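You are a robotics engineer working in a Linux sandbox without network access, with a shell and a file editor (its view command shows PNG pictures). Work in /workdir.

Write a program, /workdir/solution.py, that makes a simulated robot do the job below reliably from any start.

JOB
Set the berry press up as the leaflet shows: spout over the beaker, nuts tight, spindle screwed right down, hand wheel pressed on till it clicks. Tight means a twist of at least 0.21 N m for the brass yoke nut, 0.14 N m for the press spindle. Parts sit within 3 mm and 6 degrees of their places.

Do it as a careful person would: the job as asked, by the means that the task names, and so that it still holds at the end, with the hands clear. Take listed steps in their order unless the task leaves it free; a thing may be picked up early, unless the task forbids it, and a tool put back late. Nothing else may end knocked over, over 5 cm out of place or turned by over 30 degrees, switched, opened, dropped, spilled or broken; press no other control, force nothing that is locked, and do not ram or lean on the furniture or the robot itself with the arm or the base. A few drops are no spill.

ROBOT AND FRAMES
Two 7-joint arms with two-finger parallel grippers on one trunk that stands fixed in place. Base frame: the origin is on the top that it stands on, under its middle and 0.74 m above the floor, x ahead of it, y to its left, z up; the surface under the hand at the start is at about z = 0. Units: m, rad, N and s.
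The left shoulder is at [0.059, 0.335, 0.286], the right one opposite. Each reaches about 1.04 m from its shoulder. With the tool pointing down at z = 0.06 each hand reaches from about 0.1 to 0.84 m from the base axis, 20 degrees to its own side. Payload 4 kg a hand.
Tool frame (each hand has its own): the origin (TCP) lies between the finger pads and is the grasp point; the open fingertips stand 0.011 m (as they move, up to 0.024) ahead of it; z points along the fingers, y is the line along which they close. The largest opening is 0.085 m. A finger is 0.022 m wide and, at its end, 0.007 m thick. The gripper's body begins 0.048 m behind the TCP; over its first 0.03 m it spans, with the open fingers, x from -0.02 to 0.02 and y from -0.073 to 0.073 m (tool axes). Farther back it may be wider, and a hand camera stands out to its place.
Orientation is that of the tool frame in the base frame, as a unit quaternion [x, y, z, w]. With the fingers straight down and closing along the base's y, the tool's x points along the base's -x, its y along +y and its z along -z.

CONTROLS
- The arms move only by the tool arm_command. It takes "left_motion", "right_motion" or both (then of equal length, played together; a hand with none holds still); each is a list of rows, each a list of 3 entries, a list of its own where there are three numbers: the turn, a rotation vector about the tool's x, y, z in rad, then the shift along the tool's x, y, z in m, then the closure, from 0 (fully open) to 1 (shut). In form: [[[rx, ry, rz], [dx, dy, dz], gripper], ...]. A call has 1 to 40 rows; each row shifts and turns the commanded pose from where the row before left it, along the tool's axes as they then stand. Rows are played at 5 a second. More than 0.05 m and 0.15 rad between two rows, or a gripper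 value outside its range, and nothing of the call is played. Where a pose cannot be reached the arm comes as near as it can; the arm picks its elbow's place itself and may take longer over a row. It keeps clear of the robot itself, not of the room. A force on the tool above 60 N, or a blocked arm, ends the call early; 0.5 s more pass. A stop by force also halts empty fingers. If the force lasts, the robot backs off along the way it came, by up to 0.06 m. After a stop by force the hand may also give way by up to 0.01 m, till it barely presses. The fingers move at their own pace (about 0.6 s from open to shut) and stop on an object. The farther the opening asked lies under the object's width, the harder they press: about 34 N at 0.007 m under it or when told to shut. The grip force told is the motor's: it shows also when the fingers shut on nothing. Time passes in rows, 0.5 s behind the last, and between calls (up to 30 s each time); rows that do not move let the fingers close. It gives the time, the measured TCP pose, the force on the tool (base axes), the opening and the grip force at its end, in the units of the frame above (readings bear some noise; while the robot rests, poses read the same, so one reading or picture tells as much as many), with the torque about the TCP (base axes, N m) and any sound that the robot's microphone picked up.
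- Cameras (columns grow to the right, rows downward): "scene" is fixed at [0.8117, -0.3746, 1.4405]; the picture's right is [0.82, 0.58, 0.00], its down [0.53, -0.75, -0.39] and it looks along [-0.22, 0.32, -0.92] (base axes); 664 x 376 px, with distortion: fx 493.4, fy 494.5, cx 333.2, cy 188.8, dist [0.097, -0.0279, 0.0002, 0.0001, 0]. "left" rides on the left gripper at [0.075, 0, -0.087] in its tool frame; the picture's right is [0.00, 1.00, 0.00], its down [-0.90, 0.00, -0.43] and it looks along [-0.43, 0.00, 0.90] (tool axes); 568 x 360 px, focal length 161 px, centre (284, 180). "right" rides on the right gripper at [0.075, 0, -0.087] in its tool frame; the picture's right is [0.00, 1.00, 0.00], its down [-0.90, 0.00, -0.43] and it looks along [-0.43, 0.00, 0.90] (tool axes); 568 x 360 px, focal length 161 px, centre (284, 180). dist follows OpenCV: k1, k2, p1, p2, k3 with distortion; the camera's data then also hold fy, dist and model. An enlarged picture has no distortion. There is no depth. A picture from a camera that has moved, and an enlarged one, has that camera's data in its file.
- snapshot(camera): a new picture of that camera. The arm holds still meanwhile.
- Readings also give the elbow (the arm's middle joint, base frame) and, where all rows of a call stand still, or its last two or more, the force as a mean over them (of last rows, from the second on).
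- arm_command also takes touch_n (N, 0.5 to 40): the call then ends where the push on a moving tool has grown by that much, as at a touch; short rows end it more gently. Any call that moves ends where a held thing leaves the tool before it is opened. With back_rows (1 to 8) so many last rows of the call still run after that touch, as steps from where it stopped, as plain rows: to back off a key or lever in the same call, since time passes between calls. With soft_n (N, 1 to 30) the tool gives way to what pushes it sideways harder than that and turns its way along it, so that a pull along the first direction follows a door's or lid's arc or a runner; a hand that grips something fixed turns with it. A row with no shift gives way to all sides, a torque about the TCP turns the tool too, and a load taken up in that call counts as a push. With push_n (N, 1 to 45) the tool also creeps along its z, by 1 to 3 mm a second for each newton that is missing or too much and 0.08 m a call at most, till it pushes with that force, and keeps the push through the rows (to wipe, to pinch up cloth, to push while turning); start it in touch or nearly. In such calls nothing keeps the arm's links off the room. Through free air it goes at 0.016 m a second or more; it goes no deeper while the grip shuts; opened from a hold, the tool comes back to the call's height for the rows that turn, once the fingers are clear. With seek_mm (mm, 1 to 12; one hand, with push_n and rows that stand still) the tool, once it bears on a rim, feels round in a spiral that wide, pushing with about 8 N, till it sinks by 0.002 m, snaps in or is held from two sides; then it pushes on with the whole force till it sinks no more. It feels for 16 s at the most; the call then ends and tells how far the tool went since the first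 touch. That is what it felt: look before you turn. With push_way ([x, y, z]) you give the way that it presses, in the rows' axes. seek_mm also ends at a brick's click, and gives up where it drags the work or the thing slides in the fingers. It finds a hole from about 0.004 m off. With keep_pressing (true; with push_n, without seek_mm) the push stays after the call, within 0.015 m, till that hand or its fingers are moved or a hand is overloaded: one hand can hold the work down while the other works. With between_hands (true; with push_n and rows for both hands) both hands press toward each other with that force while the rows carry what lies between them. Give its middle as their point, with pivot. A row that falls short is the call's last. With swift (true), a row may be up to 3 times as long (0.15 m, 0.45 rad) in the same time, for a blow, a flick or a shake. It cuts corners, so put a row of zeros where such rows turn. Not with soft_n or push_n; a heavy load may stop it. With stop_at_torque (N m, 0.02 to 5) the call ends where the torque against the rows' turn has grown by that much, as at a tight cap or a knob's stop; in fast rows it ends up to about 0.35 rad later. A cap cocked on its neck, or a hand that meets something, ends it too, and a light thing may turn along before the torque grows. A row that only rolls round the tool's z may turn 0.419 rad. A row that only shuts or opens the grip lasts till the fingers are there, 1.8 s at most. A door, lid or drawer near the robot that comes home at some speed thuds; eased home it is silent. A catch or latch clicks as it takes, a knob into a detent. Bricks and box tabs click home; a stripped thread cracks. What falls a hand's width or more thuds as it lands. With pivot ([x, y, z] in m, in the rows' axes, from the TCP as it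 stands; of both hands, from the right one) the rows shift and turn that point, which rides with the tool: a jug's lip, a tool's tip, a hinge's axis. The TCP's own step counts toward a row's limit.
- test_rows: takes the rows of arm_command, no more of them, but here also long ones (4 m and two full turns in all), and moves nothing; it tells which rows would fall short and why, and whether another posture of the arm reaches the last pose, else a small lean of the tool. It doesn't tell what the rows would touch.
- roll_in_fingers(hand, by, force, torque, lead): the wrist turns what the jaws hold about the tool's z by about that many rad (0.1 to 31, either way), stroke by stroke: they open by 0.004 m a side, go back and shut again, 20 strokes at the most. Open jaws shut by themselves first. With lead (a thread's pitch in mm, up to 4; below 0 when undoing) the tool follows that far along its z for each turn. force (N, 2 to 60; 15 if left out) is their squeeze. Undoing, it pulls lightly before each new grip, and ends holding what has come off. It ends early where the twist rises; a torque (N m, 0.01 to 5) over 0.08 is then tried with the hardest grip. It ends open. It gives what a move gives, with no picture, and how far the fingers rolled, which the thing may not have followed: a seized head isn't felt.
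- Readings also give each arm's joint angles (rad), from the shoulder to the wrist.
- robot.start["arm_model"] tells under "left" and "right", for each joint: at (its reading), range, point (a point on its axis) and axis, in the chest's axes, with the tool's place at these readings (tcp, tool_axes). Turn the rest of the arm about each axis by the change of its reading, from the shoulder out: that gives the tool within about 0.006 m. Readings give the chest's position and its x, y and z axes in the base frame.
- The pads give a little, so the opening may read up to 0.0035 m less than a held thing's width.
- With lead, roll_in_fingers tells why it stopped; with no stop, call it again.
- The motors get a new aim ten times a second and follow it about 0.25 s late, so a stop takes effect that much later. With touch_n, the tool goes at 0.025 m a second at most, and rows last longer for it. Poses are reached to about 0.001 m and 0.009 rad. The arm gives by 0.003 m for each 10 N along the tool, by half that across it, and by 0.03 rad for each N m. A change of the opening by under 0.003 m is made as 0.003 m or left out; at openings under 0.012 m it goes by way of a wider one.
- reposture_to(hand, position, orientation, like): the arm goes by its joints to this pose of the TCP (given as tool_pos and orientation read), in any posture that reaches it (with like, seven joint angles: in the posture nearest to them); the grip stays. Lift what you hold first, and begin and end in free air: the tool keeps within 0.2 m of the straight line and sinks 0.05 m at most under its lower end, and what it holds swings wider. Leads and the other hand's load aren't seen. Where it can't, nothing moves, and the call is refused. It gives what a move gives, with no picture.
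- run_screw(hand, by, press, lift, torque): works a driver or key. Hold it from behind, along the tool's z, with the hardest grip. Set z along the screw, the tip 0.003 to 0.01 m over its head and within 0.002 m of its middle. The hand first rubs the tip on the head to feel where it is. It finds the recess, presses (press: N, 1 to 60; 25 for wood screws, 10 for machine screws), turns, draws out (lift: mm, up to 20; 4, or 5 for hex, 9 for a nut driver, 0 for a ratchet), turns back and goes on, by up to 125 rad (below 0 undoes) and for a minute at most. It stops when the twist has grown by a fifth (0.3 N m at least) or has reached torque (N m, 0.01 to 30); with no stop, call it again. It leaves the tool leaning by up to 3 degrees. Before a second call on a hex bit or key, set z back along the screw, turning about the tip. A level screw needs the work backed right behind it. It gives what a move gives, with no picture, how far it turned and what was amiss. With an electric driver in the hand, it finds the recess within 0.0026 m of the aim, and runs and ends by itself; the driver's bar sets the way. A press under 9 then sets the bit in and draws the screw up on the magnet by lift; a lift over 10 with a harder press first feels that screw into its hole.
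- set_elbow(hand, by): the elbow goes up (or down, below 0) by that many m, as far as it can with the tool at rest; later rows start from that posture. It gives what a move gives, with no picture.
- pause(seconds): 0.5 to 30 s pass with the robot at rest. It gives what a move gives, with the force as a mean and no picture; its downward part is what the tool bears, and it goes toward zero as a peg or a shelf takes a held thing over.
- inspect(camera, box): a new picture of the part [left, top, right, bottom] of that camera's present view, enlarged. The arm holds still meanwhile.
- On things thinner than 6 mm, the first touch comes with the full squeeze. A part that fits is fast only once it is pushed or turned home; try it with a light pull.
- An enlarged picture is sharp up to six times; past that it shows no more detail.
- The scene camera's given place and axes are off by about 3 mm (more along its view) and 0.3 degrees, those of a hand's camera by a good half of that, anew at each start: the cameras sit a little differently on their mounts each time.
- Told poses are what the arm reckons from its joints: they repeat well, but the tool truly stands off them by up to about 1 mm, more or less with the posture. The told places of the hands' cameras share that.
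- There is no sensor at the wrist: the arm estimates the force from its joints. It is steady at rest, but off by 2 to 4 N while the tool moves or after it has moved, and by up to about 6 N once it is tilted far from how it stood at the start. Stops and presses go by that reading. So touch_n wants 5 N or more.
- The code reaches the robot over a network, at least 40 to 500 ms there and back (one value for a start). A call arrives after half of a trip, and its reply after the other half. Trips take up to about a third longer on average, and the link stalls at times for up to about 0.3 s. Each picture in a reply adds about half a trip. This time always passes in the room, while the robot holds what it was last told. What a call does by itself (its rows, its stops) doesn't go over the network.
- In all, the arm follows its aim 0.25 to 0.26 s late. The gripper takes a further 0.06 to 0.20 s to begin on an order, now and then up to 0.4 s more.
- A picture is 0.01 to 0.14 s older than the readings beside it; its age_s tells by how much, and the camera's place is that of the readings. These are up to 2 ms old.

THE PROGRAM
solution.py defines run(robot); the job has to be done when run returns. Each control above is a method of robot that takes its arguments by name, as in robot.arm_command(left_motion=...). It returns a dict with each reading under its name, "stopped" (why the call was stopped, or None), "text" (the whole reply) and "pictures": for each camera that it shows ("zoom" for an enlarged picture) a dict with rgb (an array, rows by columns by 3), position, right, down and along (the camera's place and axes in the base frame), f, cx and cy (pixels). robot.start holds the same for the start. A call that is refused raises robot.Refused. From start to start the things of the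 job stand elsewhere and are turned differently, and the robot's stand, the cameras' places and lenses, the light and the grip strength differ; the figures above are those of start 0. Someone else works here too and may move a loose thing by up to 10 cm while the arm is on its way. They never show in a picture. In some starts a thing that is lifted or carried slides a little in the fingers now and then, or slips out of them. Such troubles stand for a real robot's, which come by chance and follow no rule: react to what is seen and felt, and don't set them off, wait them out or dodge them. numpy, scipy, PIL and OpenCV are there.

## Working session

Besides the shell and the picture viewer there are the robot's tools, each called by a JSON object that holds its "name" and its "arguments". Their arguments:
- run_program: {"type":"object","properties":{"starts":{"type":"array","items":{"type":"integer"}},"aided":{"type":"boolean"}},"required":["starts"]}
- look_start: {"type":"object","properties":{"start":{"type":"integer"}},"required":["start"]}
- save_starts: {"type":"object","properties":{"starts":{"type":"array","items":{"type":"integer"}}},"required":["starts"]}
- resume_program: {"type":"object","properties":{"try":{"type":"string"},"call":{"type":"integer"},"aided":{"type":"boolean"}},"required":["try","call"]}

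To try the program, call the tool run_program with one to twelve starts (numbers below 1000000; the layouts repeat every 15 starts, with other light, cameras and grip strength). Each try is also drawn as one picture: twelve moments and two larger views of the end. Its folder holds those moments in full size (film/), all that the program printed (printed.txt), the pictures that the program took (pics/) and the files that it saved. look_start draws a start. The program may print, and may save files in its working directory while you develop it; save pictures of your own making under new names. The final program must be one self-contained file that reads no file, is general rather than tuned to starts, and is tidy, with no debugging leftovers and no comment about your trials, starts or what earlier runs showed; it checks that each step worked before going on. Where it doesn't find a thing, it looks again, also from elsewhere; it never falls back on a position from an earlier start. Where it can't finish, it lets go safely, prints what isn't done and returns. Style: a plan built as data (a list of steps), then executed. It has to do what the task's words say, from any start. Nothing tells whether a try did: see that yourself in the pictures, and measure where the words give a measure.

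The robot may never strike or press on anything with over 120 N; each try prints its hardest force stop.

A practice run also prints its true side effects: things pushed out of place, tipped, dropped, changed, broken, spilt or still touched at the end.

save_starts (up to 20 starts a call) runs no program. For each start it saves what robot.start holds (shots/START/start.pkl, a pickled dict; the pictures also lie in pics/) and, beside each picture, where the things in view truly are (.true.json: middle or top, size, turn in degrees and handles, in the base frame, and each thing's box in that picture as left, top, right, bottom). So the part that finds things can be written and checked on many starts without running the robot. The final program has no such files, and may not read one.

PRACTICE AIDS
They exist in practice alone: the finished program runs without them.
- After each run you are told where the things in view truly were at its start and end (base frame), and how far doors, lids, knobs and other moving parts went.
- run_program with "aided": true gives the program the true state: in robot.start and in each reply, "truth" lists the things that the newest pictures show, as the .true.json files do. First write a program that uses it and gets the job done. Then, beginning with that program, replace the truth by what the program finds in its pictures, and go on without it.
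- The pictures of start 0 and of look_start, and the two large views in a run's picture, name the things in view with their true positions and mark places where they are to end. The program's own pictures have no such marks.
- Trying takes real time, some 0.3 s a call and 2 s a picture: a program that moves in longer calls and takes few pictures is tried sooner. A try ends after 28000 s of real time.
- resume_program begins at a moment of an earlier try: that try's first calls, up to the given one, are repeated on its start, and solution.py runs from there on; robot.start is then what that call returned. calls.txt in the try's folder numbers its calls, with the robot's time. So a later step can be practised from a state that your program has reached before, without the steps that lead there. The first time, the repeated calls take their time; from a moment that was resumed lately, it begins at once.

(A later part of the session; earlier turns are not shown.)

```bash
cd /workdir && cat src/f_room.py
```

```text
# ---------------------------------------------------------------------------------------------
# The room: where a hand may go, and by which route
# ---------------------------------------------------------------------------------------------

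HOVER = 0.09
ROOMY, NARROW = 0.025, 0.008
WRIST = np.array([[0, 0, -0.15, 0.0]])


class Room:
    def __init__(self, arms):
        self.arms = arms
        self.things = []

    def obstacles(self, arm, *left_out):
        return ([thing for thing in self.things if thing is not arm.load and thing not in left_out]
                + [other.body() for other in self.arms if other is not arm])

    @staticmethod
    def clearance(balls, obstacles):
        """For each set of balls, the least gap to the obstacles; the table may be come closer to."""
        points, radii = balls[..., :3], balls[..., 3]
        gaps = np.minimum(10 * (points[..., 2] - radii - 0.0012), 0.05)
        for thing in obstacles:
            middle = carry(thing.pose, [[0, 0, thing.kind.height / 2]])[0]
            near = ((points - middle) ** 2).sum(-1) < (np.hypot(thing.kind.radius, thing.kind.height / 2) + 0.1) ** 2
            if near.any():
                gaps[near] = np.minimum(gaps[near], thing.distance(points[near]) - radii[near])
        return gaps.min(-1)

    def costs(self, arm, poses, opening, obstacles, backs=(0.0,), lifts=(), least=0.002):
        """How awkward each pose of the tool is, with its way out backwards and upwards; inf where it won't do."""
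        stances = arm.stance(poses)
        ease = arm.ease(stances)
        costs = np.full(ease.shape, np.inf)
        fit = (ease > 0) & (poses[..., 2, 2] < -0.4)
        poses = poses[fit]
        if len(poses):
            shifted = np.array([poses @ at(z=-back) for back in backs] + [raised(poses, lift) for lift in lifts])
            gap = self.clearance(placed(shifted, hand_balls(opening)), obstacles).min(0)
            gap = np.minimum(gap, self.clearance(link_balls(arm.shoulder, arm.elbow(poses), arm.wrist(poses)),
                                                 obstacles) - 0.01)
            costs[fit] = np.where(gap > least, 0.06 * arm.twist(stances[fit]) ** 2 + 0.8 * np.exp(-gap / 0.008)
                                  + 0.3 * np.exp(-ease[fit] / 0.025), np.inf)
        return costs

    @staticmethod
    def postures(arm, angles, obstacles, loyalty=0.06):
        """A few joint angles for one pose of the tool; those with the elbow up and well clear come first."""
        postures, elbows = (np.array(column) for column in zip(*arm.chain.swings(angles)))
        gaps = np.min([thing.distance(elbows) for thing in obstacles], axis=0) - ELBOW
        costs = norm(elbows - arm.elbow(arm.chain.place(angles)[0]), axis=1) + 0.25 * np.exp(-gaps / 0.04)
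        costs += [np.exp(-arm.chain.slack(posture) / 0.05) for posture in postures]
        costs[0] -= loyalty
        chosen = []
        for index in costs.argsort():
            if (gaps[index] > 0 or not index) and all(norm(postures[index] - other) > 0.3 for other in chosen):
                chosen.append(postures[index])
        return chosen[:4] or [angles]

    def trace(self, arm, postures, stances, balls, obstacles, want):
        """The joint angles at both ends of a path, if it keeps a gap of want, or about what it has at an end."""
        path = np.vstack([stances[0], between(stances, 0.015, 0.12)])
        poses = tool_pose(path)
        ease = arm.ease(path)
        if ease.min() < min(0.0, ease[0] - 0.003, ease[-1] - 0.003):
            return None

        def keeps(gaps, ends):
            needs = [0.8 * min(gaps[end], want) - 0.002 + 0.15 * norm(path[:, :2] - path[end, :2], axis=1)
                     + 0.006 * norm(path[:, 3:] - path[end, 3:], axis=1) for end in ends]
            return (gaps >= np.minimum(want, np.min(needs, axis=0))).all() and gaps[-1] > -0.002

        if keeps(self.clearance(placed(poses, balls), obstacles), (0, -1)):
            for angles in postures:
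                tracked = arm.chain.track(angles, poses)
                if tracked and keeps(self.clearance(link_balls(arm.shoulder, *tracked[1:]), obstacles), (0,)):
                    return angles, tracked[0][-1]
        return None

    def routes(self, arm, angles, start, end, balls, obstacles):
        """Clear routes between two stances, with the joint angles at both ends; short and roomy ones first."""
        ways = [[start, end]]
        for height in (0.16, 0.22, 0.28, 0.34, 0.4, 0.46):
            up, down = (arm.within_reach(np.r_[s[:2], max(s[2], height), s[3:]]) for s in (start, end))
            ways += [[start, up, down, end], [start, up, end], [start, down, end]]
            for x, y in ((0.26, 0), (0.4, 0), (0.4, 0.18), (0.4, -0.18), (0.55, 0.1), (0.38, 0.36)):
                first, last = (np.r_[x, y * arm.side, height, s[3:]] for s in (start, end))
                ways += [[start, up, (first + last) / 2, down, end], [start, first, last, down, end],
                         [start, up, first, last, end], [start, (first + last) / 2, end]]
        ways.sort(key=lambda way: norm(np.diff(way, axis=0) * [1, 1, 1, 0.1, 0.1, 0.05], axis=1).sum())
        free = self.clearance(placed(tool_pose(start), balls), obstacles) > 0.012
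        postures = self.postures(arm, angles, obstacles) if free else [angles]
        for want in (ROOMY, NARROW):
            traces = ((way[1:], self.trace(arm, postures, way, balls, obstacles, want)) for way in ways)
            yield from ((route, *ends) for route, ends in traces if ends)

    @staticmethod
    def outline(opening, load=None, held=None):
        balls = hand_balls(opening)
        return np.vstack([balls, placed(held, load.kind.balls)]) if load else balls

    def travel(self, arm, stance):
        """Move an arm, with what it holds, to a stance."""
        opening = arm.opening if arm.load else max(arm.opening, (1 - arm.closure) * FULL_OPENING)
        routes = self.routes(arm, arm.angles, arm.present(), stance, self.outline(opening, arm.load, arm.held),
                             self.obstacles(arm))
        for route, angles, _ in itertools.islice(routes, 12):
            arm.reposture(angles)
            if arm.can_follow(route):
                return arm.follow(route, 0.03 if arm.load else 0.045)
        raise NoRoute(f"the {arm.name} arm has no free route")

    def choose_rest(self, arm, frame):
        """A stance in which the arm is out of the way."""
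        bearings = arm.side * np.radians(np.arange(-30, 26, 5))
        stances = np.array([[*(arm.shoulder[:2] + 0.33 * np.array([np.cos(b), np.sin(b)])), 0.38, 0, 0, b]
                            for b in bearings])
        poses = tool_pose(stances)
        balls = np.concatenate([placed(poses, hand_balls(FULL_OPENING)),
                                link_balls(arm.shoulder, arm.elbow(poses), arm.wrist(poses))], 1)
        arm.rest = stances[(10 * self.clearance(balls, self.things) + norm(stances[:, :2] - frame[:2, 3], axis=1)).argmax()]

    def viewpoints(self, arm, spot, distance):
        """Stances from which the camera sees a spot from about that far, the handiest first."""
        turns = lattice(rz=np.radians(np.arange(0, 360, 20)))[:, None] + lattice(ry=np.radians([0, 15, -15, 30, 45]))
        poses = at(*spot) @ rigid(turns * [0, 0, 0, 0, 0, 1]) @ rigid(turns * [0, 0, 0, 0, 1, 0])
        poses = poses.reshape(-1, 4, 4) @ DOWN @ at(x=-0.05, z=0.087 - distance)
        costs = self.costs(arm, poses, FULL_OPENING, self.obstacles(arm), least=ROOMY) + 1 + poses[:, 2, 2]
        return [(costs[i], arm.stance(poses[i])) for i in costs.argsort() if costs[i] < np.inf]


@dataclass(eq=False)
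class Way:
    """One way to move a part: the arm, the grip, the part's turn about its axis, and where it is to stand."""
    cost: float
    arm: Arm
    grip: Grip
    turn: np.ndarray
    goal: np.ndarray

    def grasp(self, thing):
        return thing.pose @ self.turn @ self.grip.pose


class Planner:
    """Chooses arms and grips to take one thing from where it is to somewhere else."""

    def __init__(self, room, thing):
        self.room, self.thing, self.kind = room, thing, thing.kind
        self.turns = rigid(lattice(rz=self.kind.turns))
        self.obstacles = {arm: room.obstacles(arm, thing) for arm in room.arms}

    def costs(self, arm, pose, grips, fitting=False):
        """Costs by grip and by turn, to take the thing from a pose or to put it there."""
        poses = pose @ self.turns @ np.array([grip.pose for grip in grips])[:, None]
        openings = np.array([grip.width + 0.01 if fitting else grip.gap for grip in grips])
        costs = np.empty(poses.shape[:2])
        for opening in set(openings):
            costs[openings == opening] = self.room.costs(arm, poses[openings == opening], opening, self.obstacles[arm],
                                                         (0, 0.015, 0.03, 0.05), (0.02, 0.04))
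        return costs + np.array([grip.cost for grip in grips])[:, None] / 2

    def ways(self, start, goal, fitting):
        grips = [grip for grip in self.kind.grips if grip.seats or not fitting]
        ways = []
        for arm in self.room.arms:
            takes, puts = self.costs(arm, start, grips), self.costs(arm, goal, grips, fitting)
            for grip, take, put in zip(grips, takes, puts):
                ways += [Way(take[i] + put[j], arm, grip, self.turns[i], goal @ self.turns[j])
                         for i in take.argsort()[:3] for j in put.argsort()[:3] if take[i] + put[j] < np.inf]
        return sorted(ways, key=lambda way: way.cost)

    def works(self, way, above):
        """Whether routes exist for the whole of a way."""
        arm, grip, room = way.arm, way.grip, self.room
        grasp = arm.stance(way.grasp(self.thing))
        goal = arm.stance(way.goal @ grip.pose)
        hover = arm.within_reach(arm.stance(tool_pose(grasp) @ at(z=-HOVER), grasp[5]))
        lift, over = (arm.within_reach(s + [0, 0, up, 0, 0, 0]) for s, up in ((grasp, HOVER), (goal, above)))
        loaded = room.outline(grip.width, self.thing, inverse(grip.pose))
        angles, obstacles = arm.angles, self.obstacles[arm]
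        for start, end, balls, then in ((arm.present(), hover, hand_balls(FULL_OPENING), [grasp, lift]),
                                        (lift, over, loaded, [goal])):
            routes = itertools.islice(room.routes(arm, angles, start, end, balls, obstacles), 1)
            ends = next((room.trace(arm, [after], [end, *then], WRIST, obstacles, NARROW) for *_, after in routes), None)
            if not ends:
                return False
            angles = ends[1]
        return True

    def first_that_works(self, ways, above, barred):
        ways = [way for way in ways if not any(norm(way.grasp(self.thing) - pose) < 0.02 for pose in barred)]
        return next((way for way in ways[:6] + ways[6:60:9] if self.works(way, above)), None)

    def direct(self, seat, above, barred):
        return self.first_that_works(self.ways(self.thing.pose, seat, True), above, barred)

    def aside(self, seat, spots, barred):
        """A way to a free spot of the table from which the thing can be taken to its seat."""
        ground = LYING if self.kind is SPINDLE else np.eye(4)
        middle = at(x=-0.048) if self.kind is SPINDLE else np.eye(4)
        yaws = [0.0] if self.kind.round and self.kind is not SPINDLE else np.radians(np.arange(0, 360, 45))
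        grips = [grip for grip in self.kind.grips if grip.seats]
        puts = {arm: self.costs(arm, seat, grips, True).min(1) for arm in self.room.arms}
        for some in np.array_split(spots, max(len(spots) // 3, 1)):
            ways = []
            for spot, yaw in itertools.product(some, yaws):
                goal = at(*spot, yaw=yaw) @ middle @ ground
                onward = min((self.costs(arm, goal, grips).min(1) + put).min() for arm, put in puts.items())
                if onward < np.inf:
                    ways += [replace(way, cost=way.cost + onward) for way in self.ways(self.thing.pose, goal, False)[:2]]
            way = self.first_that_works(sorted(ways, key=lambda way: way.cost), HOVER, barred)
            if way:
                return way
        return None
```

```bash
cd /workdir && cat src/h_job.py src/i_plan.py
```

```text
# ---------------------------------------------------------------------------------------------
# The job: what is known of the table, and the skills that the steps are made of
# ---------------------------------------------------------------------------------------------

PARTS = {"frame": FRAME, "yoke": YOKE, "basket": BASKET, "wheel": WHEEL, "pan": PAN, "holder": HOLDER, "plate": PLATE,
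         "block": BLOCK, "beaker": BEAKER, "first nut": NUT, "second nut": NUT, "spindle": SPINDLE}
SURVEY_SPOTS = [(0.24, 0.1), (0.4, 0.36), (0.55, 0.12), (0.82, 0.08)]


class Job:
    def __init__(self, robot):
        self.start = robot.start
        self.readings = dict(robot.start)
        self.arms = [Arm(robot, self.readings, name) for name in ("left", "right")]
        self.room = Room(self.arms)
        self.parts = {name: Thing(kind, at(x=9.0)) for name, kind in PARTS.items()}
        self.parts["spindle"].beneath = self.parts["holder"]
        self.leaflet, self.wall = Thing(LEAFLET, np.eye(4)), Thing(WALL, np.eye(4))
        self.fixtures = [Thing(ROBOT_FEET, np.eye(4)), self.leaflet, self.wall]
        self.free_ground = np.zeros((0, 3))
        self.barred = []
        self.dice = np.random.default_rng(0)

    # Getting to know the table

    def get_ready(self):
        """Find the wall and the tall things before anything moves, then look the table over."""
        pictures = self.start["pictures"]
        uncalibrated = [arm for arm in self.arms if not arm.calibrate(pictures[arm.name])]
        views = [arm.view(pictures[arm.name]) for arm in self.arms]
        survey = Survey(views + [View(pictures["scene"])])
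        bodies = [arm.body() for arm in self.arms]
        survey.leave_out(bodies)
        self.leaflet.pose = survey.find_leaflet()
        survey.leave_out(bodies + [self.leaflet])
        self.wall.pose = survey.find_wall(self.leaflet.pose)
        frame, _ = next(survey.candidates(FRAME, self.fixtures, 1))
        self.room.things = self.fixtures + [Thing(UNSEEN_FRAME, frame)]
        for arm in self.arms:
            self.room.choose_rest(arm, frame)
        self.rest()
        for arm in uncalibrated:
            arm.calibrate(arm.call("snapshot", camera=arm.name)["pictures"][arm.name])
        self.survey(views)

    def rest(self, *arms):
        for arm in arms or sorted(self.arms, key=lambda arm: -norm(arm.present() - arm.rest)):
            if norm(arm.present() - arm.rest) > 0.02:
                self.room.travel(arm, arm.rest)

    def survey(self, views, jitter=0.0):
        """Add views of the whole table to those given, and find the frame and all that is still loose."""
        for arm in self.arms:
            arm.set_fingers(FULL_OPENING, wait=False)
            for x, y in SURVEY_SPOTS + self.dice.uniform(-jitter, jitter, (len(SURVEY_SPOTS), 2)):
                spot = np.array([x, arm.side * y, 0.0])
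                stances = self.room.viewpoints(arm, spot, 0.42)
                if stances and min(thing.distance(spot) for thing in self.fixtures) > 0.03:
                    with suppress(NoRoute):
                        self.room.travel(arm, stances[0][1])
                        views.append(arm.look())
            self.rest(arm)
        self.find_parts(Survey(views + [View(arm.call("snapshot", camera="scene")["pictures"]["scene"])]))

    def find_parts(self, survey):
        survey.leave_out([self.leaflet])
        self.wall.pose = survey.find_wall(self.leaflet.pose)
        self.find_frame(survey)
        press = [thing for thing in self.parts.values() if thing.fitted]
        survey.leave_out([self.leaflet] + press)
        found = self.fixtures + press
        for thing in self.parts.values():
            if not thing.fitted:
                thing.pose, thing.examined = survey.find(thing, found), False
                views = survey.nearest(thing.pose, thing.kind.edges)
                if thing.kind is PAN and views:
                    thing.pose = level(fit_pan(views, thing, 0.003)[0], 0.0)
                found.append(thing)
        self.room.things = found
        spots = grid(np.arange(0.2, 0.8, 0.03), span(0.54, 0.03), [0])
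        around = spots[:, None] + ring(0.08, 0, count=12)[:, :3]
        self.free_ground = spots[survey.share(GROUND, around).mean(1) > 0.6]

    def find_frame(self, survey):
        """Find the frame; if it has been moved since, what is fitted to it has gone along."""
        frame = self.parts["frame"]
        if not frame.fitted:
            frame.pose, frame.fitted = survey.find(frame, self.fixtures), True
            frame.pose, _ = survey.follow_frame(frame)
            return
        pose, support = survey.follow_frame(frame)
        shift = pose @ inverse(frame.pose)
        if support > 0.27 and norm(pose[:3, 3] - frame.pose[:3, 3]) + 0.1 * abs(yaw_of(shift)) > 0.006:
            for thing in self.parts.values():
                if thing.fitted:
                    thing.pose = shift @ thing.pose

    def look_round(self, spot, distance, points=None):
        """Two views of a spot from different sides, by the hand that gets at it best."""
        arm, stances = min(((arm, self.room.viewpoints(arm, spot, distance)) for arm in self.arms),
                           key=lambda pair: pair[1][4][0] if len(pair[1]) > 4 else np.inf)
        if not stances:
            return []
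        eyes = (tool_pose([stance for _, stance in stances]) @ LENS)[:, :3, 3]
        costs = np.array([cost for cost, _ in stances]) + self.dice.uniform(0, 0.15, len(stances))
        pairs = np.add.outer(costs, costs) - 12 * np.minimum(norm(eyes[:, None] - eyes, axis=2), 0.13)
        views = []
        arm.set_fingers(FULL_OPENING, wait=False)
        for index in np.unravel_index(pairs.argmin(), pairs.shape):
            with suppress(NoRoute):
                self.room.travel(arm, stances[index][1])
                views.append(arm.look(points, 0.02))
        self.rest(arm)
        return views

    def examine(self, thing):
        """Measure a thing that may lean on another, and that other, from two sides."""
        other, spot = thing.beneath, thing.points().mean(0)
        near = norm(other.pose[:3, 3] - spot) < 0.11
        views = self.look_round(spot, 0.2, np.vstack([thing.points(), other.points()]) if near else thing.points())
        if not views:
            raise Trouble(f"no hand can look at the {thing.kind.name}")
        if near:
            pose, support = fit_standing(views, other, 0.01, turn=0.15)
            other.pose = pose if support > 0.4 else other.pose
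        locate(views, thing, 0.016)
        thing.examined = True

    def free_spots(self, thing, count=12):
        """Free places on the table for a thing, roomy and handy ones first."""
        spots = self.free_ground
        others = [other for other in self.room.things if other is not thing]
        room = np.min([other.distance(spots + [0, 0, z]) for other in others for z in (0.008, 0.08)], axis=0)
        room -= max(thing.kind.radius, thing.kind.height / 2)
        reach = np.min([abs(norm(spots[:, :2] - arm.shoulder[:2], axis=1) - 0.48) for arm in self.arms], axis=0)
        merit = np.minimum(room, 0.08) - 0.15 * reach - 0.06 * norm(spots - thing.pose[:3, 3], axis=1)
        chosen = []
        for index in np.argsort(-merit):
            if room[index] > 0.02 and all(norm(spots[index] - spot) > 0.05 for spot in chosen):
                chosen.append(spots[index])
        return np.array(chosen[:count]).reshape(-1, 3)

    # Taking and letting go

    def hover(self, arm, grasp):
        arm.set_fingers(FULL_OPENING, wait=False)
        self.room.travel(arm, arm.within_reach(arm.stance(grasp @ at(z=-HOVER))))

    def take(self, way, thing):
        arm, grip = way.arm, way.grip
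        self.barred.append(way.grasp(thing))
        self.hover(arm, way.grasp(thing))
        locate([arm.look(thing.points(), 0.02)], thing, 0.008 if thing.examined else 0.016)
        if self.room.costs(arm, way.grasp(thing)[None], grip.gap, self.room.obstacles(arm, thing), least=0) == np.inf:
            raise Trouble(f"the {thing.kind.name} needs another grip")
        arm.grip = grip
        arm.set_fingers(grip.gap, wait=False)
        arm.withdraw(way.grasp(thing) @ at(z=-0.035))
        locate([arm.look(thing.points(), 0.006)], thing, 0.004)
        arm.glide(way.grasp(thing), 0.004, slack=0.0006, touch_n=10)
        arm.set_fingers(0)
        if not arm.holds():
            raise Lost(f"the fingers missed the {thing.kind.name}")
        self.barred.pop()
        arm.load, arm.held, thing.fitted, thing.missed_at = thing, inverse(grip.pose), False, []
        arm.withdraw(raised(arm.pose, HOVER), 0.008)

    @staticmethod
    def let_go(arm):
        arm.load = arm.grip = None
        arm.set_fingers(min(arm.opening + 0.011, FULL_OPENING))
        arm.withdraw(arm.pose @ at(z=-0.05), 0.008)

    def lay_down(self, arm, goal):
        """Set what an arm holds on the table."""
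        thing = arm.load
        self.room.travel(arm, arm.within_reach(arm.stance(raised(goal, HOVER) @ inverse(arm.held))))
        measure_load(arm, 0.01)
        arm.glide(raised(goal, 0.012) @ inverse(arm.held), 0.012)
        arm.sink(0.016)
        self.let_go(arm)
        thing.pose, thing.examined = goal, False

    # Fitting a part to the press

    def peek(self, arm, over, base, mark):
        """Go beside the stance over a seat, and measure the seat past the load."""
        points = base.points(mark)
        turns = np.radians(np.arange(0, 360, 30))
        stances = over + np.array([[far * np.cos(turn), far * np.sin(turn), up, 0, 0, 0]
                                   for far in (0.04, 0.07, 0.1) for turn in turns for up in (0.0, 0.03, 0.07, 0.12)])
        poses = tool_pose(stances)
        rays = (poses @ arm.lens)[:, :3, 3] - points.mean(0)
        outline = self.room.outline(arm.opening, arm.load, arm.held)
        gap = self.room.clearance(placed(poses, outline), self.room.obstacles(arm))
        merit = (arm.would_see(poses, points[::len(points) // 40 + 1]) - 1.5 * norm(rays, axis=1)
                 + rays[:, 2] / norm(rays, axis=1) - 0.5 * norm(stances - over, axis=1)
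                 - 9 * (gap < 0.014) - 9 * (arm.ease(stances) < 0.002))
        turn = 0.05 if base.kind is FRAME and np.ptp(points, axis=0).max() > 0.1 else 0.0
        for _ in range(3):
            best = merit.argmax()
            merit -= 0.5 * (norm(stances - stances[best], axis=1) < 0.06)
            with suppress(NoRoute):
                self.room.travel(arm, stances[best])
                pose, support = fit_standing([arm.look(points, 0.01, [arm.load])], base, 0.007, mark, turn)
                if support >= base.kind.sure:
                    base.pose = level(pose, base.pose[2, 3])
                    return
        raise Lost(f"the place for the {arm.load.kind.name} is not where it was")

    def stand_over(self, thing, grips, mark):
        """Bring a hand down to one of the grips on a part that is on the press."""
        for arm in sorted(self.arms, key=lambda arm: norm(arm.pose[:3, 3] - thing.pose[:3, 3])):
            planner = Planner(self.room, thing)
            costs = planner.costs(arm, thing.pose, grips)
            poses = thing.pose @ planner.turns @ np.array([grip.pose for grip in grips])[:, None]
            for pose in self.barred:
                costs += norm(poses - pose, axis=(2, 3)) < 0.8
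            if costs.min() < np.inf:
                break
            self.rest(arm)
        else:
            raise Trouble(f"no hand can get at the {thing.kind.name}")
        best = np.unravel_index(costs.argmin(), costs.shape)
        grip, grasp = grips[best[0]], inverse(thing.pose) @ poses[best]
        self.barred.append(poses[best])
        self.hover(arm, raised(poses[best], -0.04))
        arm.reposture(self.room.postures(arm, arm.angles, self.room.obstacles(arm), 0.02)[0])
        pose, support = fit_standing([arm.look(thing.points(mark), 0.01)], thing, 0.005, mark)
        if support < thing.kind.sure:
            raise Lost(f"the {thing.kind.name} is not where it was put")
        thing.pose = level(pose, thing.pose[2, 3])
        arm.grip = grip
        arm.set_fingers(grip.gap, wait=False)
        arm.withdraw(thing.pose @ grasp @ at(z=-0.025))
        arm.glide(thing.pose @ grasp, 0.004, slack=0.0005, touch_n=10)
        return arm

    @staticmethod
    def check_seat(arm, thing, seat, edges=None):
        """Look whether a part that was let go sits where it should."""
        thing.pose = seat
        view = arm.look(thing.points(edges), 0.01)
        pose, support = fit_seated([view], thing, edges)
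        if support < thing.kind.sure or not thing.kind.sits(pose, seat):
            raise Lost(f"the {thing.kind.name} does not seem to sit in its place")
        thing.pose, thing.fitted = level(pose, seat[2, 3]), True

    # When a step has gone wrong

    def free_hands(self):
        """Set down what a hand still holds, and bring both hands out of the way."""
        for arm in self.arms:
            if arm.load:
                self.lay_down(arm, self.place_for_load(arm))
            elif arm.grip:
                self.let_go(arm)
        self.rest()

    def place_for_load(self, arm):
        thing = arm.load
        ground = at(x=-0.048) @ LYING if thing.kind is SPINDLE else np.eye(4)
        goals = np.array([at(*spot, yaw=yaw) @ ground for spot in self.free_spots(thing) for yaw in ALL_ROUND[::2]])
        costs = self.room.costs(arm, goals.reshape(-1, 4, 4) @ inverse(arm.held), arm.grip.gap,
                                self.room.obstacles(arm), (0, 0.03), (0.03,))
        if not np.isfinite(costs).any():
            raise Trouble(f"there is no place to set the {thing.kind.name} down")
        return goals[(costs + 0.003 * np.arange(len(costs))).argmin()]

    def search_seat(self, thing, seat, edges):
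        """Look for a part that was last known over its seat; tells whether it is on or about it."""
        if norm(thing.pose[:2, 3] - seat[:2, 3]) > 0.05 or thing.missed_at:
            return False
        thing.pose = seat
        views = self.look_round(thing.points(edges).mean(0), 0.2, thing.points(edges))
        pose, support = fit_fallen(views, thing, edges) if views else (seat, 0.0)
        if support >= 0.5:
            thing.fitted = thing.kind.sits(pose, seat)
            thing.pose = at(*pose[:2, 3], seat[2, 3], yaw_of(pose)) if thing.fitted else pose
        return support >= 0.5

    def search_table(self, thing):
        """Look again at the table, and most closely about where a thing was."""
        self.survey(self.look_round(thing.pose[:3, 3] * [1, 1, 0], 0.36), jitter=0.04)


# ---------------------------------------------------------------------------------------------
# The steps and the plan
# ---------------------------------------------------------------------------------------------

ATTEMPTS = 8


@dataclass
class Step:
    words: str
    part: str

    def look_again(self, job):
        job.search_table(job.parts[self.part])


@dataclass
class Put(Step):
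    """Fetch a part and set it on another, the base.

    mark: the base's edges that show the seat. x, y: the seat in the base's frame. height: of the
    part's foot over the table once it sits. drop: how far it goes down after it could first touch.
    """
    base: str
    mark: object
    height: float
    drop: float
    x: float = 0.0
    y: float = 0.0
    check: object = None

    def seat(self, job):
        base = job.parts[self.base].pose
        return at(*carry(base, [[self.x, self.y, 0]])[0, :2], self.height, yaw_of(base))

    def do(self, job):
        thing = job.parts[self.part]
        if thing.fitted:
            return
        way = self.choose_way(job, thing)
        arm, turn = way.arm, inverse(self.seat(job)) @ way.goal
        job.take(way, thing)
        if not any(self.lower(job, arm, turn, seek) for seek in (4, 6, 9)):
            raise Trouble(f"the {thing.kind.name} does not go into its place")
        job.let_go(arm)
        job.check_seat(arm, thing, self.seat(job) @ turn, self.check)

    def look_again(self, job):
        if not job.search_seat(job.parts[self.part], self.seat(job), self.check):
            super().look_again(job)

    def choose_way(self, job, thing):
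        """A way from where the part is to its seat; where there is none, it is first laid somewhere handier."""
        for _ in range(3):
            job.rest()
            if thing.beneath and lean_of(thing.pose) > 1 and not thing.examined:
                job.examine(thing)
            planner = Planner(job.room, thing)
            way = planner.direct(self.seat(job), self.drop + 0.012, job.barred)
            if way:
                return way
            way = planner.aside(self.seat(job), job.free_spots(thing), job.barred)
            if not way:
                break
            job.take(way, thing)
            job.lay_down(way.arm, way.goal)
        job.barred.clear()
        raise Trouble(f"no hand can bring the {thing.kind.name} to its place")

    def lower(self, job, arm, turn, seek):
        """Set the load on its seat by sight and touch; tells whether it went all the way down."""
        def tool(above):
            return raised(self.seat(job) @ turn, above) @ inverse(arm.held)

        def over():
            return arm.within_reach(arm.stance(tool(self.drop + 0.012)))

        job.peek(arm, over(), job.parts[self.base], self.mark)
        measure_load(arm, 0.01)
        job.room.travel(arm, over())
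        if not measure_load(arm, 0.003):
            return False
        arm.glide(tool(self.drop + 0.004), 0.005, slack=0.0004)
        arm.sink(self.drop + 0.007)
        if arm.load.pose[2, 3] > self.height + 0.002:
            arm.bear_down(8, seek_mm=seek)
        if arm.load.pose[2, 3] > self.height + 0.002:
            arm.withdraw(raised(arm.pose, self.height + self.drop + 0.012 - arm.load.pose[2, 3]), 0.005)
            return False
        return True


@dataclass
class Screw(Step):
    """Turn a part that sits on its thread until it is tight, at about the given height."""
    grips: list
    mark: object
    lead: float
    torque: float
    height: float

    def do(self, job):
        thing = job.parts[self.part]
        arm = job.stand_over(thing, self.grips, self.mark)
        for _ in range(6):
            reply = arm.call("roll_in_fingers", hand=arm.name, by=31, force=15, lead=self.lead, torque=self.torque)
            sunk = float(reply["fingers rolled"]) / (2 * np.pi) * self.lead / 1000
            thing.pose = raised(thing.pose, -min(sunk, thing.pose[2, 3] - self.height))
            if reply["stopped"]:
                break
        job.let_go(arm)
        if "torque" not in (reply["stopped"] or ""):
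            raise Trouble(f"the {thing.kind.name} did not come tight")
        if thing.pose[2, 3] > self.height + 0.0025:
            raise Trouble(f"the {thing.kind.name} jams before it is right down")
        job.check_seat(arm, thing, level(thing.pose, self.height), self.mark)


@dataclass
class Press(Step):
    """Push a part down with the shut fingers until it clicks."""
    forces: tuple

    def do(self, job):
        thing = job.parts[self.part]
        arm = job.stand_over(thing, pinches(thing.kind.height + 0.004, 0.0, 0.0, tilts=TILTS[:5]), None)
        arm.sink(0.008)
        for force in self.forces:
            heard = arm.bear_down(force, 10)["text"]
            if "snap" in heard or "click" in heard:
                break
        else:
            raise Trouble(f"the {thing.kind.name} did not click")
        job.let_go(arm)
        job.check_seat(arm, thing, thing.pose)


NUT_GRIPS = pinches(0.004, 0.0293, 0.044, tilts=TILTS[:3])
SPINDLE_GRIPS = pinches(0.076, 0.0276, 0.044, tilts=TILTS[:3])

PLAN = [
    Put("stand the beaker in its ring", "beaker", "frame", FRAME.edges, 0.015, 0.008, y=BEAKER_Y),
    Put("set the pan on the frame, spout over the beaker", "pan", "frame", FRAME.edges, 0.078, 0.008),
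    Put("set the basket in the pan", "basket", "frame", post_edges, 0.089, 0.02, check=rim_of_basket),
    Put("lay the plate in the basket", "plate", "frame", post_edges, 0.139, 0.025, check=knob_edges),
    Put("set the block on the plate", "block", "frame", post_edges, 0.151, 0.016),
    Put("set the yoke on the posts", "yoke", "frame", post_edges, 0.2, 0.032),
    Put("start the first nut", "first nut", "frame", yoke_end_edges(1), 0.2235, 0.008, x=POST_X),
    Screw("tighten the first nut", "first nut", NUT_GRIPS, NUT.edges, 1.25, 0.32, 0.216),
    Put("start the second nut", "second nut", "frame", yoke_end_edges(-1), 0.2235, 0.008, x=-POST_X),
    Screw("tighten the second nut", "second nut", NUT_GRIPS, NUT.edges, 1.25, 0.32, 0.216),
    Put("stand the spindle in the yoke", "spindle", "yoke", bush_edges, 0.195, 0.027, check=head_edges),
    Screw("screw the spindle right down", "spindle", SPINDLE_GRIPS, head_edges, 3.0, 0.22, 0.183),
    Put("set the hand wheel on the spindle", "wheel", "spindle", head_edges, 0.263, 0.016),
    Press("press the hand wheel on till it clicks", "wheel", (28, 36, 44)),
]


def carry_out(step, job):
    """Do a step; after a mishap, free the hands, look again where needed and try anew."""
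    job.barred.clear()
    lost = False
    for attempt in range(ATTEMPTS):
        try:
            if attempt:
                job.free_hands()
            if lost:
                step.look_again(job)
                lost = False
            return step.do(job)
        except Trouble as trouble:
            print(f"  {trouble}")
            lost = lost or isinstance(trouble, Lost)
    raise Trouble(f"{ATTEMPTS} attempts failed")


def run(robot):
    job = Job(robot)
    steps = list(PLAN)
    try:
        job.get_ready()
        while steps:
            carry_out(steps[0], job)
            print("done:", steps.pop(0).words)
    except Trouble as trouble:
        print("stopped:", trouble)
    try:
        job.free_hands()
    except Trouble as trouble:
        print("could not bring the hands clear:", trouble)
    for step in steps:
        print("NOT done:", step.words)
```

```bash
cd /workdir && cat src/e_survey.py src/g_measure.py
```

```text
# ---------------------------------------------------------------------------------------------
# Finding things by their colours
# ---------------------------------------------------------------------------------------------

# Mean and spread of log(red / green), log(green / blue) and log(brightness), less the table's.
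COLOURS = {
    "table": ((0.0, 0.005, -0.03), (0.02, 0.04, 0.12)),
    "shade": ((0.005, 0.01, -0.45), (0.03, 0.06, 0.22)),
    "wood": ((0.07, 0.14, -0.08), (0.03, 0.055, 0.16)),
    "brass": ((0.1, 0.45, -0.2), (0.08, 0.16, 0.25)),
    "brown": ((0.27, 0.14, -0.75), (0.09, 0.1, 0.3)),
    "red": ((0.85, -0.05, -0.85), (0.28, 0.1, 0.33)),
    "pale": ((-0.04, -0.14, 0.0), (0.025, 0.055, 0.25)),
    "black": ((-0.02, -0.12, -1.45), (0.05, 0.09, 0.35)),
}
BUFF = np.array([0.085, 0.235, 5.2])
CELL = 0.004


def colour_shares(view):
    """For each pixel, how likely each of COLOURS is; all zero where the hand is in the way."""
    logs = np.log(cv2.GaussianBlur(view.rgb.astype(np.float32), (0, 0), 0.6) + 12)
    tints = np.dstack([logs[..., 0] - logs[..., 1], logs[..., 1] - logs[..., 2], logs.mean(2)])
    ground = carry(inverse(view.camera), grid(np.arange(0.1, 1.0, 0.008), span(0.4, 0.008), [0]))
    samples = view.sample(tints, view.pixels(ground[view.shows(ground)])[None])[0]
    table = BUFF
    for width in (2.5, 1.5, 1, 1, 1):
        weights = np.exp(-0.5 * (((samples - table) / (width * np.array([0.02, 0.025, 0.12]))) ** 2).sum(1))
        table = (weights @ samples + 1e-3 * table) / (weights.sum() + 1e-3)
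    tints -= table.astype(np.float32)
    reddest = np.percentile(tints[..., 0], 99.7)
    tints[..., :2] *= np.clip(1.05 / reddest, 0.9, 1.35) if reddest > 0.55 else 1.0
    plain = np.exp(-0.5 * (((tints - np.float32([0.005, 0.02, -0.05])) / np.float32([0.025, 0.04, 0.15])) ** 2).sum(2))
    sums = cv2.blur(cv2.blur(np.dstack([plain[..., None] * tints, plain]), (61, 61)), (61, 61))
    tints -= sums[..., :3] / (sums[..., 3:] + 0.15)
    odds = np.dstack([(1 + (((tints - np.float32(mean)) / np.float32(spread)) ** 2).sum(2) / 8) ** -5.5
                      / np.prod(spread) ** 0.5 for mean, spread in COLOURS.values()])
    free = cv2.resize(view.shows(view.rays).astype(np.float32), tuple(view.size.tolist()))
    return (odds / odds.sum(2, keepdims=True) * free[..., None]).astype(np.float32)


class Survey:
    """Plans of the table's colours at any height, drawn from several views."""

    def __init__(self, views):
        self.views = views
        self.cells = np.stack(np.meshgrid(np.arange(-0.1, 1.2, CELL), span(0.72, CELL), indexing="ij"), -1)
        self.leave_out([])
        self.shares = [colour_shares(view) for view in views]

    def leave_out(self, things):
        """From now on, leave out what these things hide."""
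        self.plans = {}
        for view in self.views:
            view.screen(things)

    def plan(self, colours, z):
        z = round(z / CELL) * CELL
        if z not in self.plans:
            points = np.dstack([self.cells, np.full(self.cells.shape[:2], z)])
            total = 0.0
            for view, shares in zip(self.views, self.shares):
                seen = carry(inverse(view.camera), points)
                spots, weights = view.pixels(seen), (view.unscreened(seen) / norm(seen, axis=-1)).astype(np.float32)
                total += np.dstack([view.sample(half, spots) for half in np.dsplit(shares, 2)]) * weights[..., None]
            self.plans[z] = total / (total.sum(2, keepdims=True) + 0.3)
        return sum(self.plans[z][..., list(COLOURS).index(name)] for name in colours.split())

    def share(self, colours, points):
        """How much of these colours the table's plane shows at points."""
        cells = np.round((points[..., :2] - self.cells[0, 0]) / CELL).astype(int)
        cells = np.clip(cells, 0, np.array(self.cells.shape[:2]) - 1)
        return self.plan(colours, 0.0)[cells[..., 0], cells[..., 1]]

    def find_leaflet(self):
        """The leaflet's pose, by its colours and the lines that are printed on it."""
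        moves = rigid(lattice(x=span(0.03, 0.005), y=span(0.02, 0.005), rz=span(0.1, 0.025)))
        found = []
        for pose, _ in self.candidates(LEAFLET, [], 12):
            scores = np.zeros(len(moves))
            for view in self.views:
                relative = inverse(view.camera) @ pose
                edges = visible_edges(view, relative, leaflet_edges)
                if len(edges):
                    scores += len(edges) * view.agreement(relative @ moves, edges, 0.002)
            found.append((scores.max(), pose @ moves[scores.argmax()]))
        return max(found, key=lambda pair: pair[0])[1]

    def find_wall(self, leaflet):
        """The wall, by where the table's colour ends behind the leaflet; it is taken to be a little nearer."""
        moves = lattice(y=np.arange(0.11, 0.17, 0.002), rz=span(0.14, 0.005))
        poses, line = leaflet @ rigid(moves), grid(span(0.5, 0.02), [0], [0])
        scores = -0.2 * abs(moves[:, 5]) - 2.0 * abs(moves[:, 1] - 0.125)
        for view, away in itertools.product(self.views, (0.008, 0.02)):
            sides = [carry(inverse(view.camera) @ poses, line + step) for step in ([0, -away, 0], [0, 0, away])]
            table, wall = (view.sample(view.blueness, view.pixels(points)) for points in sides)
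            scores += (np.clip(wall - table, -0.3, 0.3) * view.shows(sides[0]) * view.shows(sides[1])).sum(1)
        return poses[scores.argmax()] @ at(y=-0.005)

    def follow_frame(self, frame):
        """The frame's pose by its edges, round about where it was."""
        views = self.nearest(frame.pose, base_edges)
        trials = lattice(x=span(0.11, 0.007), y=span(0.11, 0.007), rz=span(0.8, 0.07))
        pose, _ = fit_pose(views, skeleton_edges, frame.pose, [0.1, 0.1, 0, 0, 0, 1], trials, None, 0.006)
        return fit_standing(views, Thing(FRAME, pose), 0.003, skeleton_edges, 0.03, sink=0.0)

    def match(self, kind):
        """For each cell, how well the kind's looks fit there at best, and at which yaw."""
        plans = [self.plan(colours, z) for colours, z, _ in kind.looks]
        period = 2 * np.pi / (1 if kind is SPINDLE else len(kind.turns))
        yaws = np.arange(0, period, np.radians(7.5)) if period > 1 else [0.0]
        best, best_yaw = np.zeros((2, *self.cells.shape[:2]))
        for yaw in yaws:
            score = 1.0
            for plan, (_, _, points) in zip(plans, kind.looks):
                spots = np.round(points @ at(yaw=yaw)[:2, :2].T / CELL).astype(int)
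                half = abs(spots).max()
                kernel = np.zeros((2 * half + 1, 2 * half + 1), np.float32)
                np.add.at(kernel, tuple((spots + half).T), 1 / len(spots))
                score = score * (cv2.filter2D(plan, -1, kernel, borderType=cv2.BORDER_CONSTANT) + 0.002)
            best_yaw[score > best] = yaw
            best = np.maximum(best, score)
        return best ** (1 / len(plans)), best_yaw

    def nearest(self, pose, model):
        """The hands' nearest views that show most of a model's edges."""
        views = []
        for view in sorted(self.views, key=lambda view: norm(view.camera[:3, 3] - pose[:3, 3])):
            relative = inverse(view.camera) @ pose
            share = len(visible_edges(view, relative, model)) / len(model(inverse(relative)[:3, 3]))
            if view.tool is not None and share > 0.6:
                views.append(view)
        return views[:4]

    def bear_out(self, thing):
        """The pose near by at which a thing's edges fit the views best, and how well."""
        kind, pose = thing.kind, thing.pose
        model = {PAN: rim_edges, SPINDLE: spindle_outline}.get(kind, kind.edges)
        views = self.nearest(pose, model)
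        if not views:
            return pose, 0.2
        if kind is SPINDLE:
            pose, support = fit_lying(views, thing, 0.014)
            return pose, max(support, 0.0) * len(views) / (len(views) + 0.3)
        middle = at(*thing.points(model).mean(0))
        steps = span(0.027 if kind is PAN else 0.015, 0.003)
        trials = lattice(x=steps, y=steps, rz=span(0.1 if kind in (FRAME, YOKE, HOLDER) else 0.0, 0.05))
        trials = middle @ rigid(trials) @ inverse(middle) @ pose
        scores = 0.0
        for view in views:
            edges = visible_edges(view, inverse(view.camera) @ pose, model)
            scores = scores + view.agreement(inverse(view.camera) @ trials, edges[::len(edges) // 60 + 1], 0.001)
        return trials[scores.argmax()], max(scores.max(), 0.0) / (len(views) + 0.3)

    def candidates(self, kind, others, count):
        """The poses on the table, beside the other things, at which the kind's colours fit best, with their scores."""
        scores, yaws = self.match(kind)
        ground = np.dstack([self.cells, np.full(scores.shape, 0.008)])
        for other in others:
            if {kind, other.kind} != {SPINDLE, HOLDER}:
                scores[other.distance(ground) < 0.005] = 0
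        for _ in range(count):
            cell = np.unravel_index(scores.argmax(), scores.shape)
            pose = at(*self.cells[cell], yaw=yaws[cell])
            yield pose @ LYING if kind is SPINDLE else pose, scores[cell]
            scores[norm(self.cells - self.cells[cell], axis=2) < max(0.028, kind.radius / 5)] = 0

    def find(self, thing, others):
        """The likeliest pose of a thing by colours and edges, rather near to where it was, and not where it was missed."""
        found = []
        for pose, colours in self.candidates(thing.kind, others, 12):
            pose, edges = self.bear_out(replace(thing, pose=pose))
            near = 1 + np.exp(-(norm(pose[:2, 3] - thing.pose[:2, 3]) / 0.13) ** 2) / 2
            doubts = sum(norm(pose[:3, 3] - spot) < 0.015 for spot in thing.missed_at)
            found.append((colours ** 2 * (edges + 0.15) * near * 0.75 ** doubts, pose))
        return max(found, key=lambda pair: pair[0])[1]


# ---------------------------------------------------------------------------------------------
# Measuring things from close by
# ---------------------------------------------------------------------------------------------

def fit_standing(views, thing, search, edges=None, turn=0.0, sink=0.0006):
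    """The pose of an upright thing, within search of where it is thought to be, and how sure that is."""
    edges = edges or thing.kind.edges
    steps = span(search, max(0.001, search / 12))
    trials = lattice(x=steps, y=steps, rz=span(turn, 0.025))
    middle = thing.points(edges).mean(0) if not turn else thing.pose[:3, 3]
    return fit_pose(views, edges, thing.pose, [search, search, sink, 0, 0, turn], trials, at(*middle),
                    max(0.0012, search / 10))


def fit_seated(views, thing, edges):
    """The pose of a part that has been set on its seat."""
    if thing.kind is PAN:
        return fit_pan(views, thing, 0.004)
    return fit_standing(views, thing, 0.005, edges, 0.0 if thing.kind.round else 0.15)


def fit_fallen(views, thing, edges):
    """The pose of a part that may sit as it should, or have come down on the press askew."""
    edges, turn = edges or thing.kind.edges, 0.0 if thing.kind.round else 0.15
    seated = fit_seated(views, thing, edges)
    steps, tilts = span(0.021, 0.003), span(0.2, 0.2)
    trials = lattice(x=steps, y=steps, z=np.arange(0, 0.034, 0.003), rx=tilts, ry=tilts, rz=span(turn, 0.15))
    axes = at(*thing.points(edges).mean(0))
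    pose, _ = fit_pose(views, edges, thing.pose, [0.02, 0.02, 0.02, 0.2, 0.2, turn], trials, axes, 0.003)
    askew = fit_pose(views, edges, pose, [0.002, 0.002, 0.002, 0.05, 0.05, turn / 3], None, axes)
    return askew if askew[1] > seated[1] + 0.15 else seated


def fit_pan(views, thing, search):
    """The pan's pose, from its rim and then its spout, which a wide search looks for all round."""
    pose, _ = fit_standing(views, thing, search, rim_edges)
    turns = lattice(rz=span(np.pi if search > 0.005 else 0.12, 0.01))
    turned, spout = fit_pose(views, spout_edges, pose, [0, 0, 0, 0, 0, 0.1], turns)
    pose, support = fit_pose(views, PAN.edges, turned if spout > 0.5 else pose, [0.002, 0.002, 0.0006, 0, 0, 0.03])
    return pose, support if spout > 0.5 or search < 0.005 else 0.0


def resting(places, holder):
    """How the spindle comes to rest on the table and the holder's foot, with its middle and heading at places."""
    stations = np.array([0.003, 0.01, 0.018, 0.026, 0.034, 0.044, 0.054, 0.062, 0.068, 0.074, 0.079, 0.086, 0.093])
    under = carry(inverse(holder.pose) @ places, np.outer(stations - 0.048, [1, 0, 0]))
    heights = spindle_radius(stations) + 0.008 * (abs(under).max(-1) < 0.0405)
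    levers = stations - SPINDLE_BALANCE
    behind, ahead = levers < 0, levers > 0
    slopes = (heights[:, None, ahead] - heights[:, behind, None]) / (levers[ahead] - levers[behind, None])
    rises = (heights[:, behind, None] - slopes * levers[behind, None]).reshape(len(places), -1)
    slope = slopes.reshape(rises.shape)[np.arange(len(places)), rises.argmax(1)]
    lying = np.zeros((len(places), 6))
    lying[:, 2], lying[:, 4] = rises.max(1) + (0.048 - SPINDLE_BALANCE) * slope, np.pi / 2 - np.arctan(slope)
    return places @ rigid(lying) @ at(z=-0.048, yaw=np.pi)


def steeliness(view, relatives):
    """For each pose of the spindle, how much bluer the picture is inside its outline than just outside."""
    eye = inverse(relatives[len(relatives) // 2])[:3, 3]
    side = np.cross(UP, eye) / np.hypot(*eye[:2])
    stations = np.r_[np.linspace(0.003, 0.075, 12), 0.082, 0.087, 0.092]
    axis, radii = np.outer(stations, UP), spindle_radius(stations)
    inner = [axis + np.outer(share * radii, side) for share in (-0.45, 0, 0.45)]
    outer = [axis + np.outer(sign * (radii + 0.004), side) for sign in (-1, 1)]
    outer += [np.outer([-wide, 0, wide], side) + z * UP for wide, z in ((0.0, -0.005), (0.008, 0.104))]
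    inner, outer = (view.sample(view.blueness, view.pixels(carry(relatives, np.vstack(points)))).mean(1)
                    for points in (inner, outer))
    return inner - outer


def fit_lying(views, thing, search):
    """The pose of the spindle as it lies, by its colour and then by its edges; a wide search tries it both ways round."""
    def place_of(pose):
        return at(*carry(pose, [[0, 0, 0.048]])[0, :2], 0, np.arctan2(pose[1, 2], pose[0, 2]))

    steps = span(search, max(0.001, search / 8))
    moves = rigid(lattice(x=steps, y=steps, rz=span(22 * search, max(0.02, 2.5 * search))))
    fits = []
    for turn in (0, np.pi) if search > 0.01 else (0,):
        poses = resting(place_of(thing.pose) @ at(yaw=turn) @ moves, thing.beneath)
        scores = np.zeros(len(poses))
        for view in views:
            relatives = inverse(view.camera) @ poses
            edges = visible_edges(view, relatives[len(poses) // 2], spindle_outline)
            if len(edges):
                scores += 0.6 * view.agreement(relatives, edges, search / 16) + 2 * steeliness(view, relatives)
        fits.append((poses[scores.argmax()], scores.max() / len(views)))
    pose, support = max(fits, key=lambda fit: fit[1])
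    trials = lattice(x=span(0.005, 0.0005), y=span(0.001, 0.0005), z=span(0.001, 0.001), rz=span(0.02, 0.02))
    return fit_pose(views, spindle_edges, pose, [0.003, 0.001, 0.0006, 0, 0.006, 0.015], trials,
                    raised(place_of(pose), 0.011), 0.001)[0], support


def fit_loose(views, thing, search):
    if thing.kind is PAN:
        return fit_pan(views, thing, search)
    if thing.kind is SPINDLE and lean_of(thing.pose) > 1:
        return fit_lying(views, thing, search)
    return fit_standing(views, thing, search, turn=0 if thing.kind.round else 10 * search)


def locate(views, thing, search):
    """Put a loose thing's pose right from some views."""
    pose, support = fit_loose(views, thing, search)
    if support < thing.kind.sure:
        thing.missed_at.append(thing.pose[:3, 3])
        raise Lost(f"the {thing.kind.name} is not where it was seen")
    thing.pose = pose


def fit_load(view, load, search):
    """The pose of a thing between the pads: where it was, or slid and swung by up to search."""
    pads = view.tool @ at(z=fingertip(view.opening) - 0.008)
    turn = 0.09 if load.kind is PAN else 0.0
    snug = fit_pose([view], load.kind.edges, load.pose, [0.001, 0.0004, 0.0004, 0.005, 0.01, 0.01 + turn],
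                    lattice(x=span(0.002, 0.001), rz=span(turn, 0.01)), pads)
    steps = span(search, 0.001)
    slid = fit_pose([view], load.kind.edges, snug[0] if snug[1] > 0.4 else load.pose,
                    [0.004, 0.0004, 0.004, 0.02, 0.08, 0.02 + turn],
                    lattice(x=steps, z=steps[::2], ry=span(20 * search, 0.04)), pads)
    return slid if slid[1] > snug[1] + 0.08 else snug


def measure_load(arm, search):
    """Find how the load sits in the fingers; tells whether it was found."""
    load = arm.load
    pose, support = fit_load(arm.look(load.points(), search + 0.003), load, search)
    if support >= load.kind.sure:
        load.pose, arm.held = pose, inverse(arm.pose) @ pose
    return support >= load.kind.sure
```

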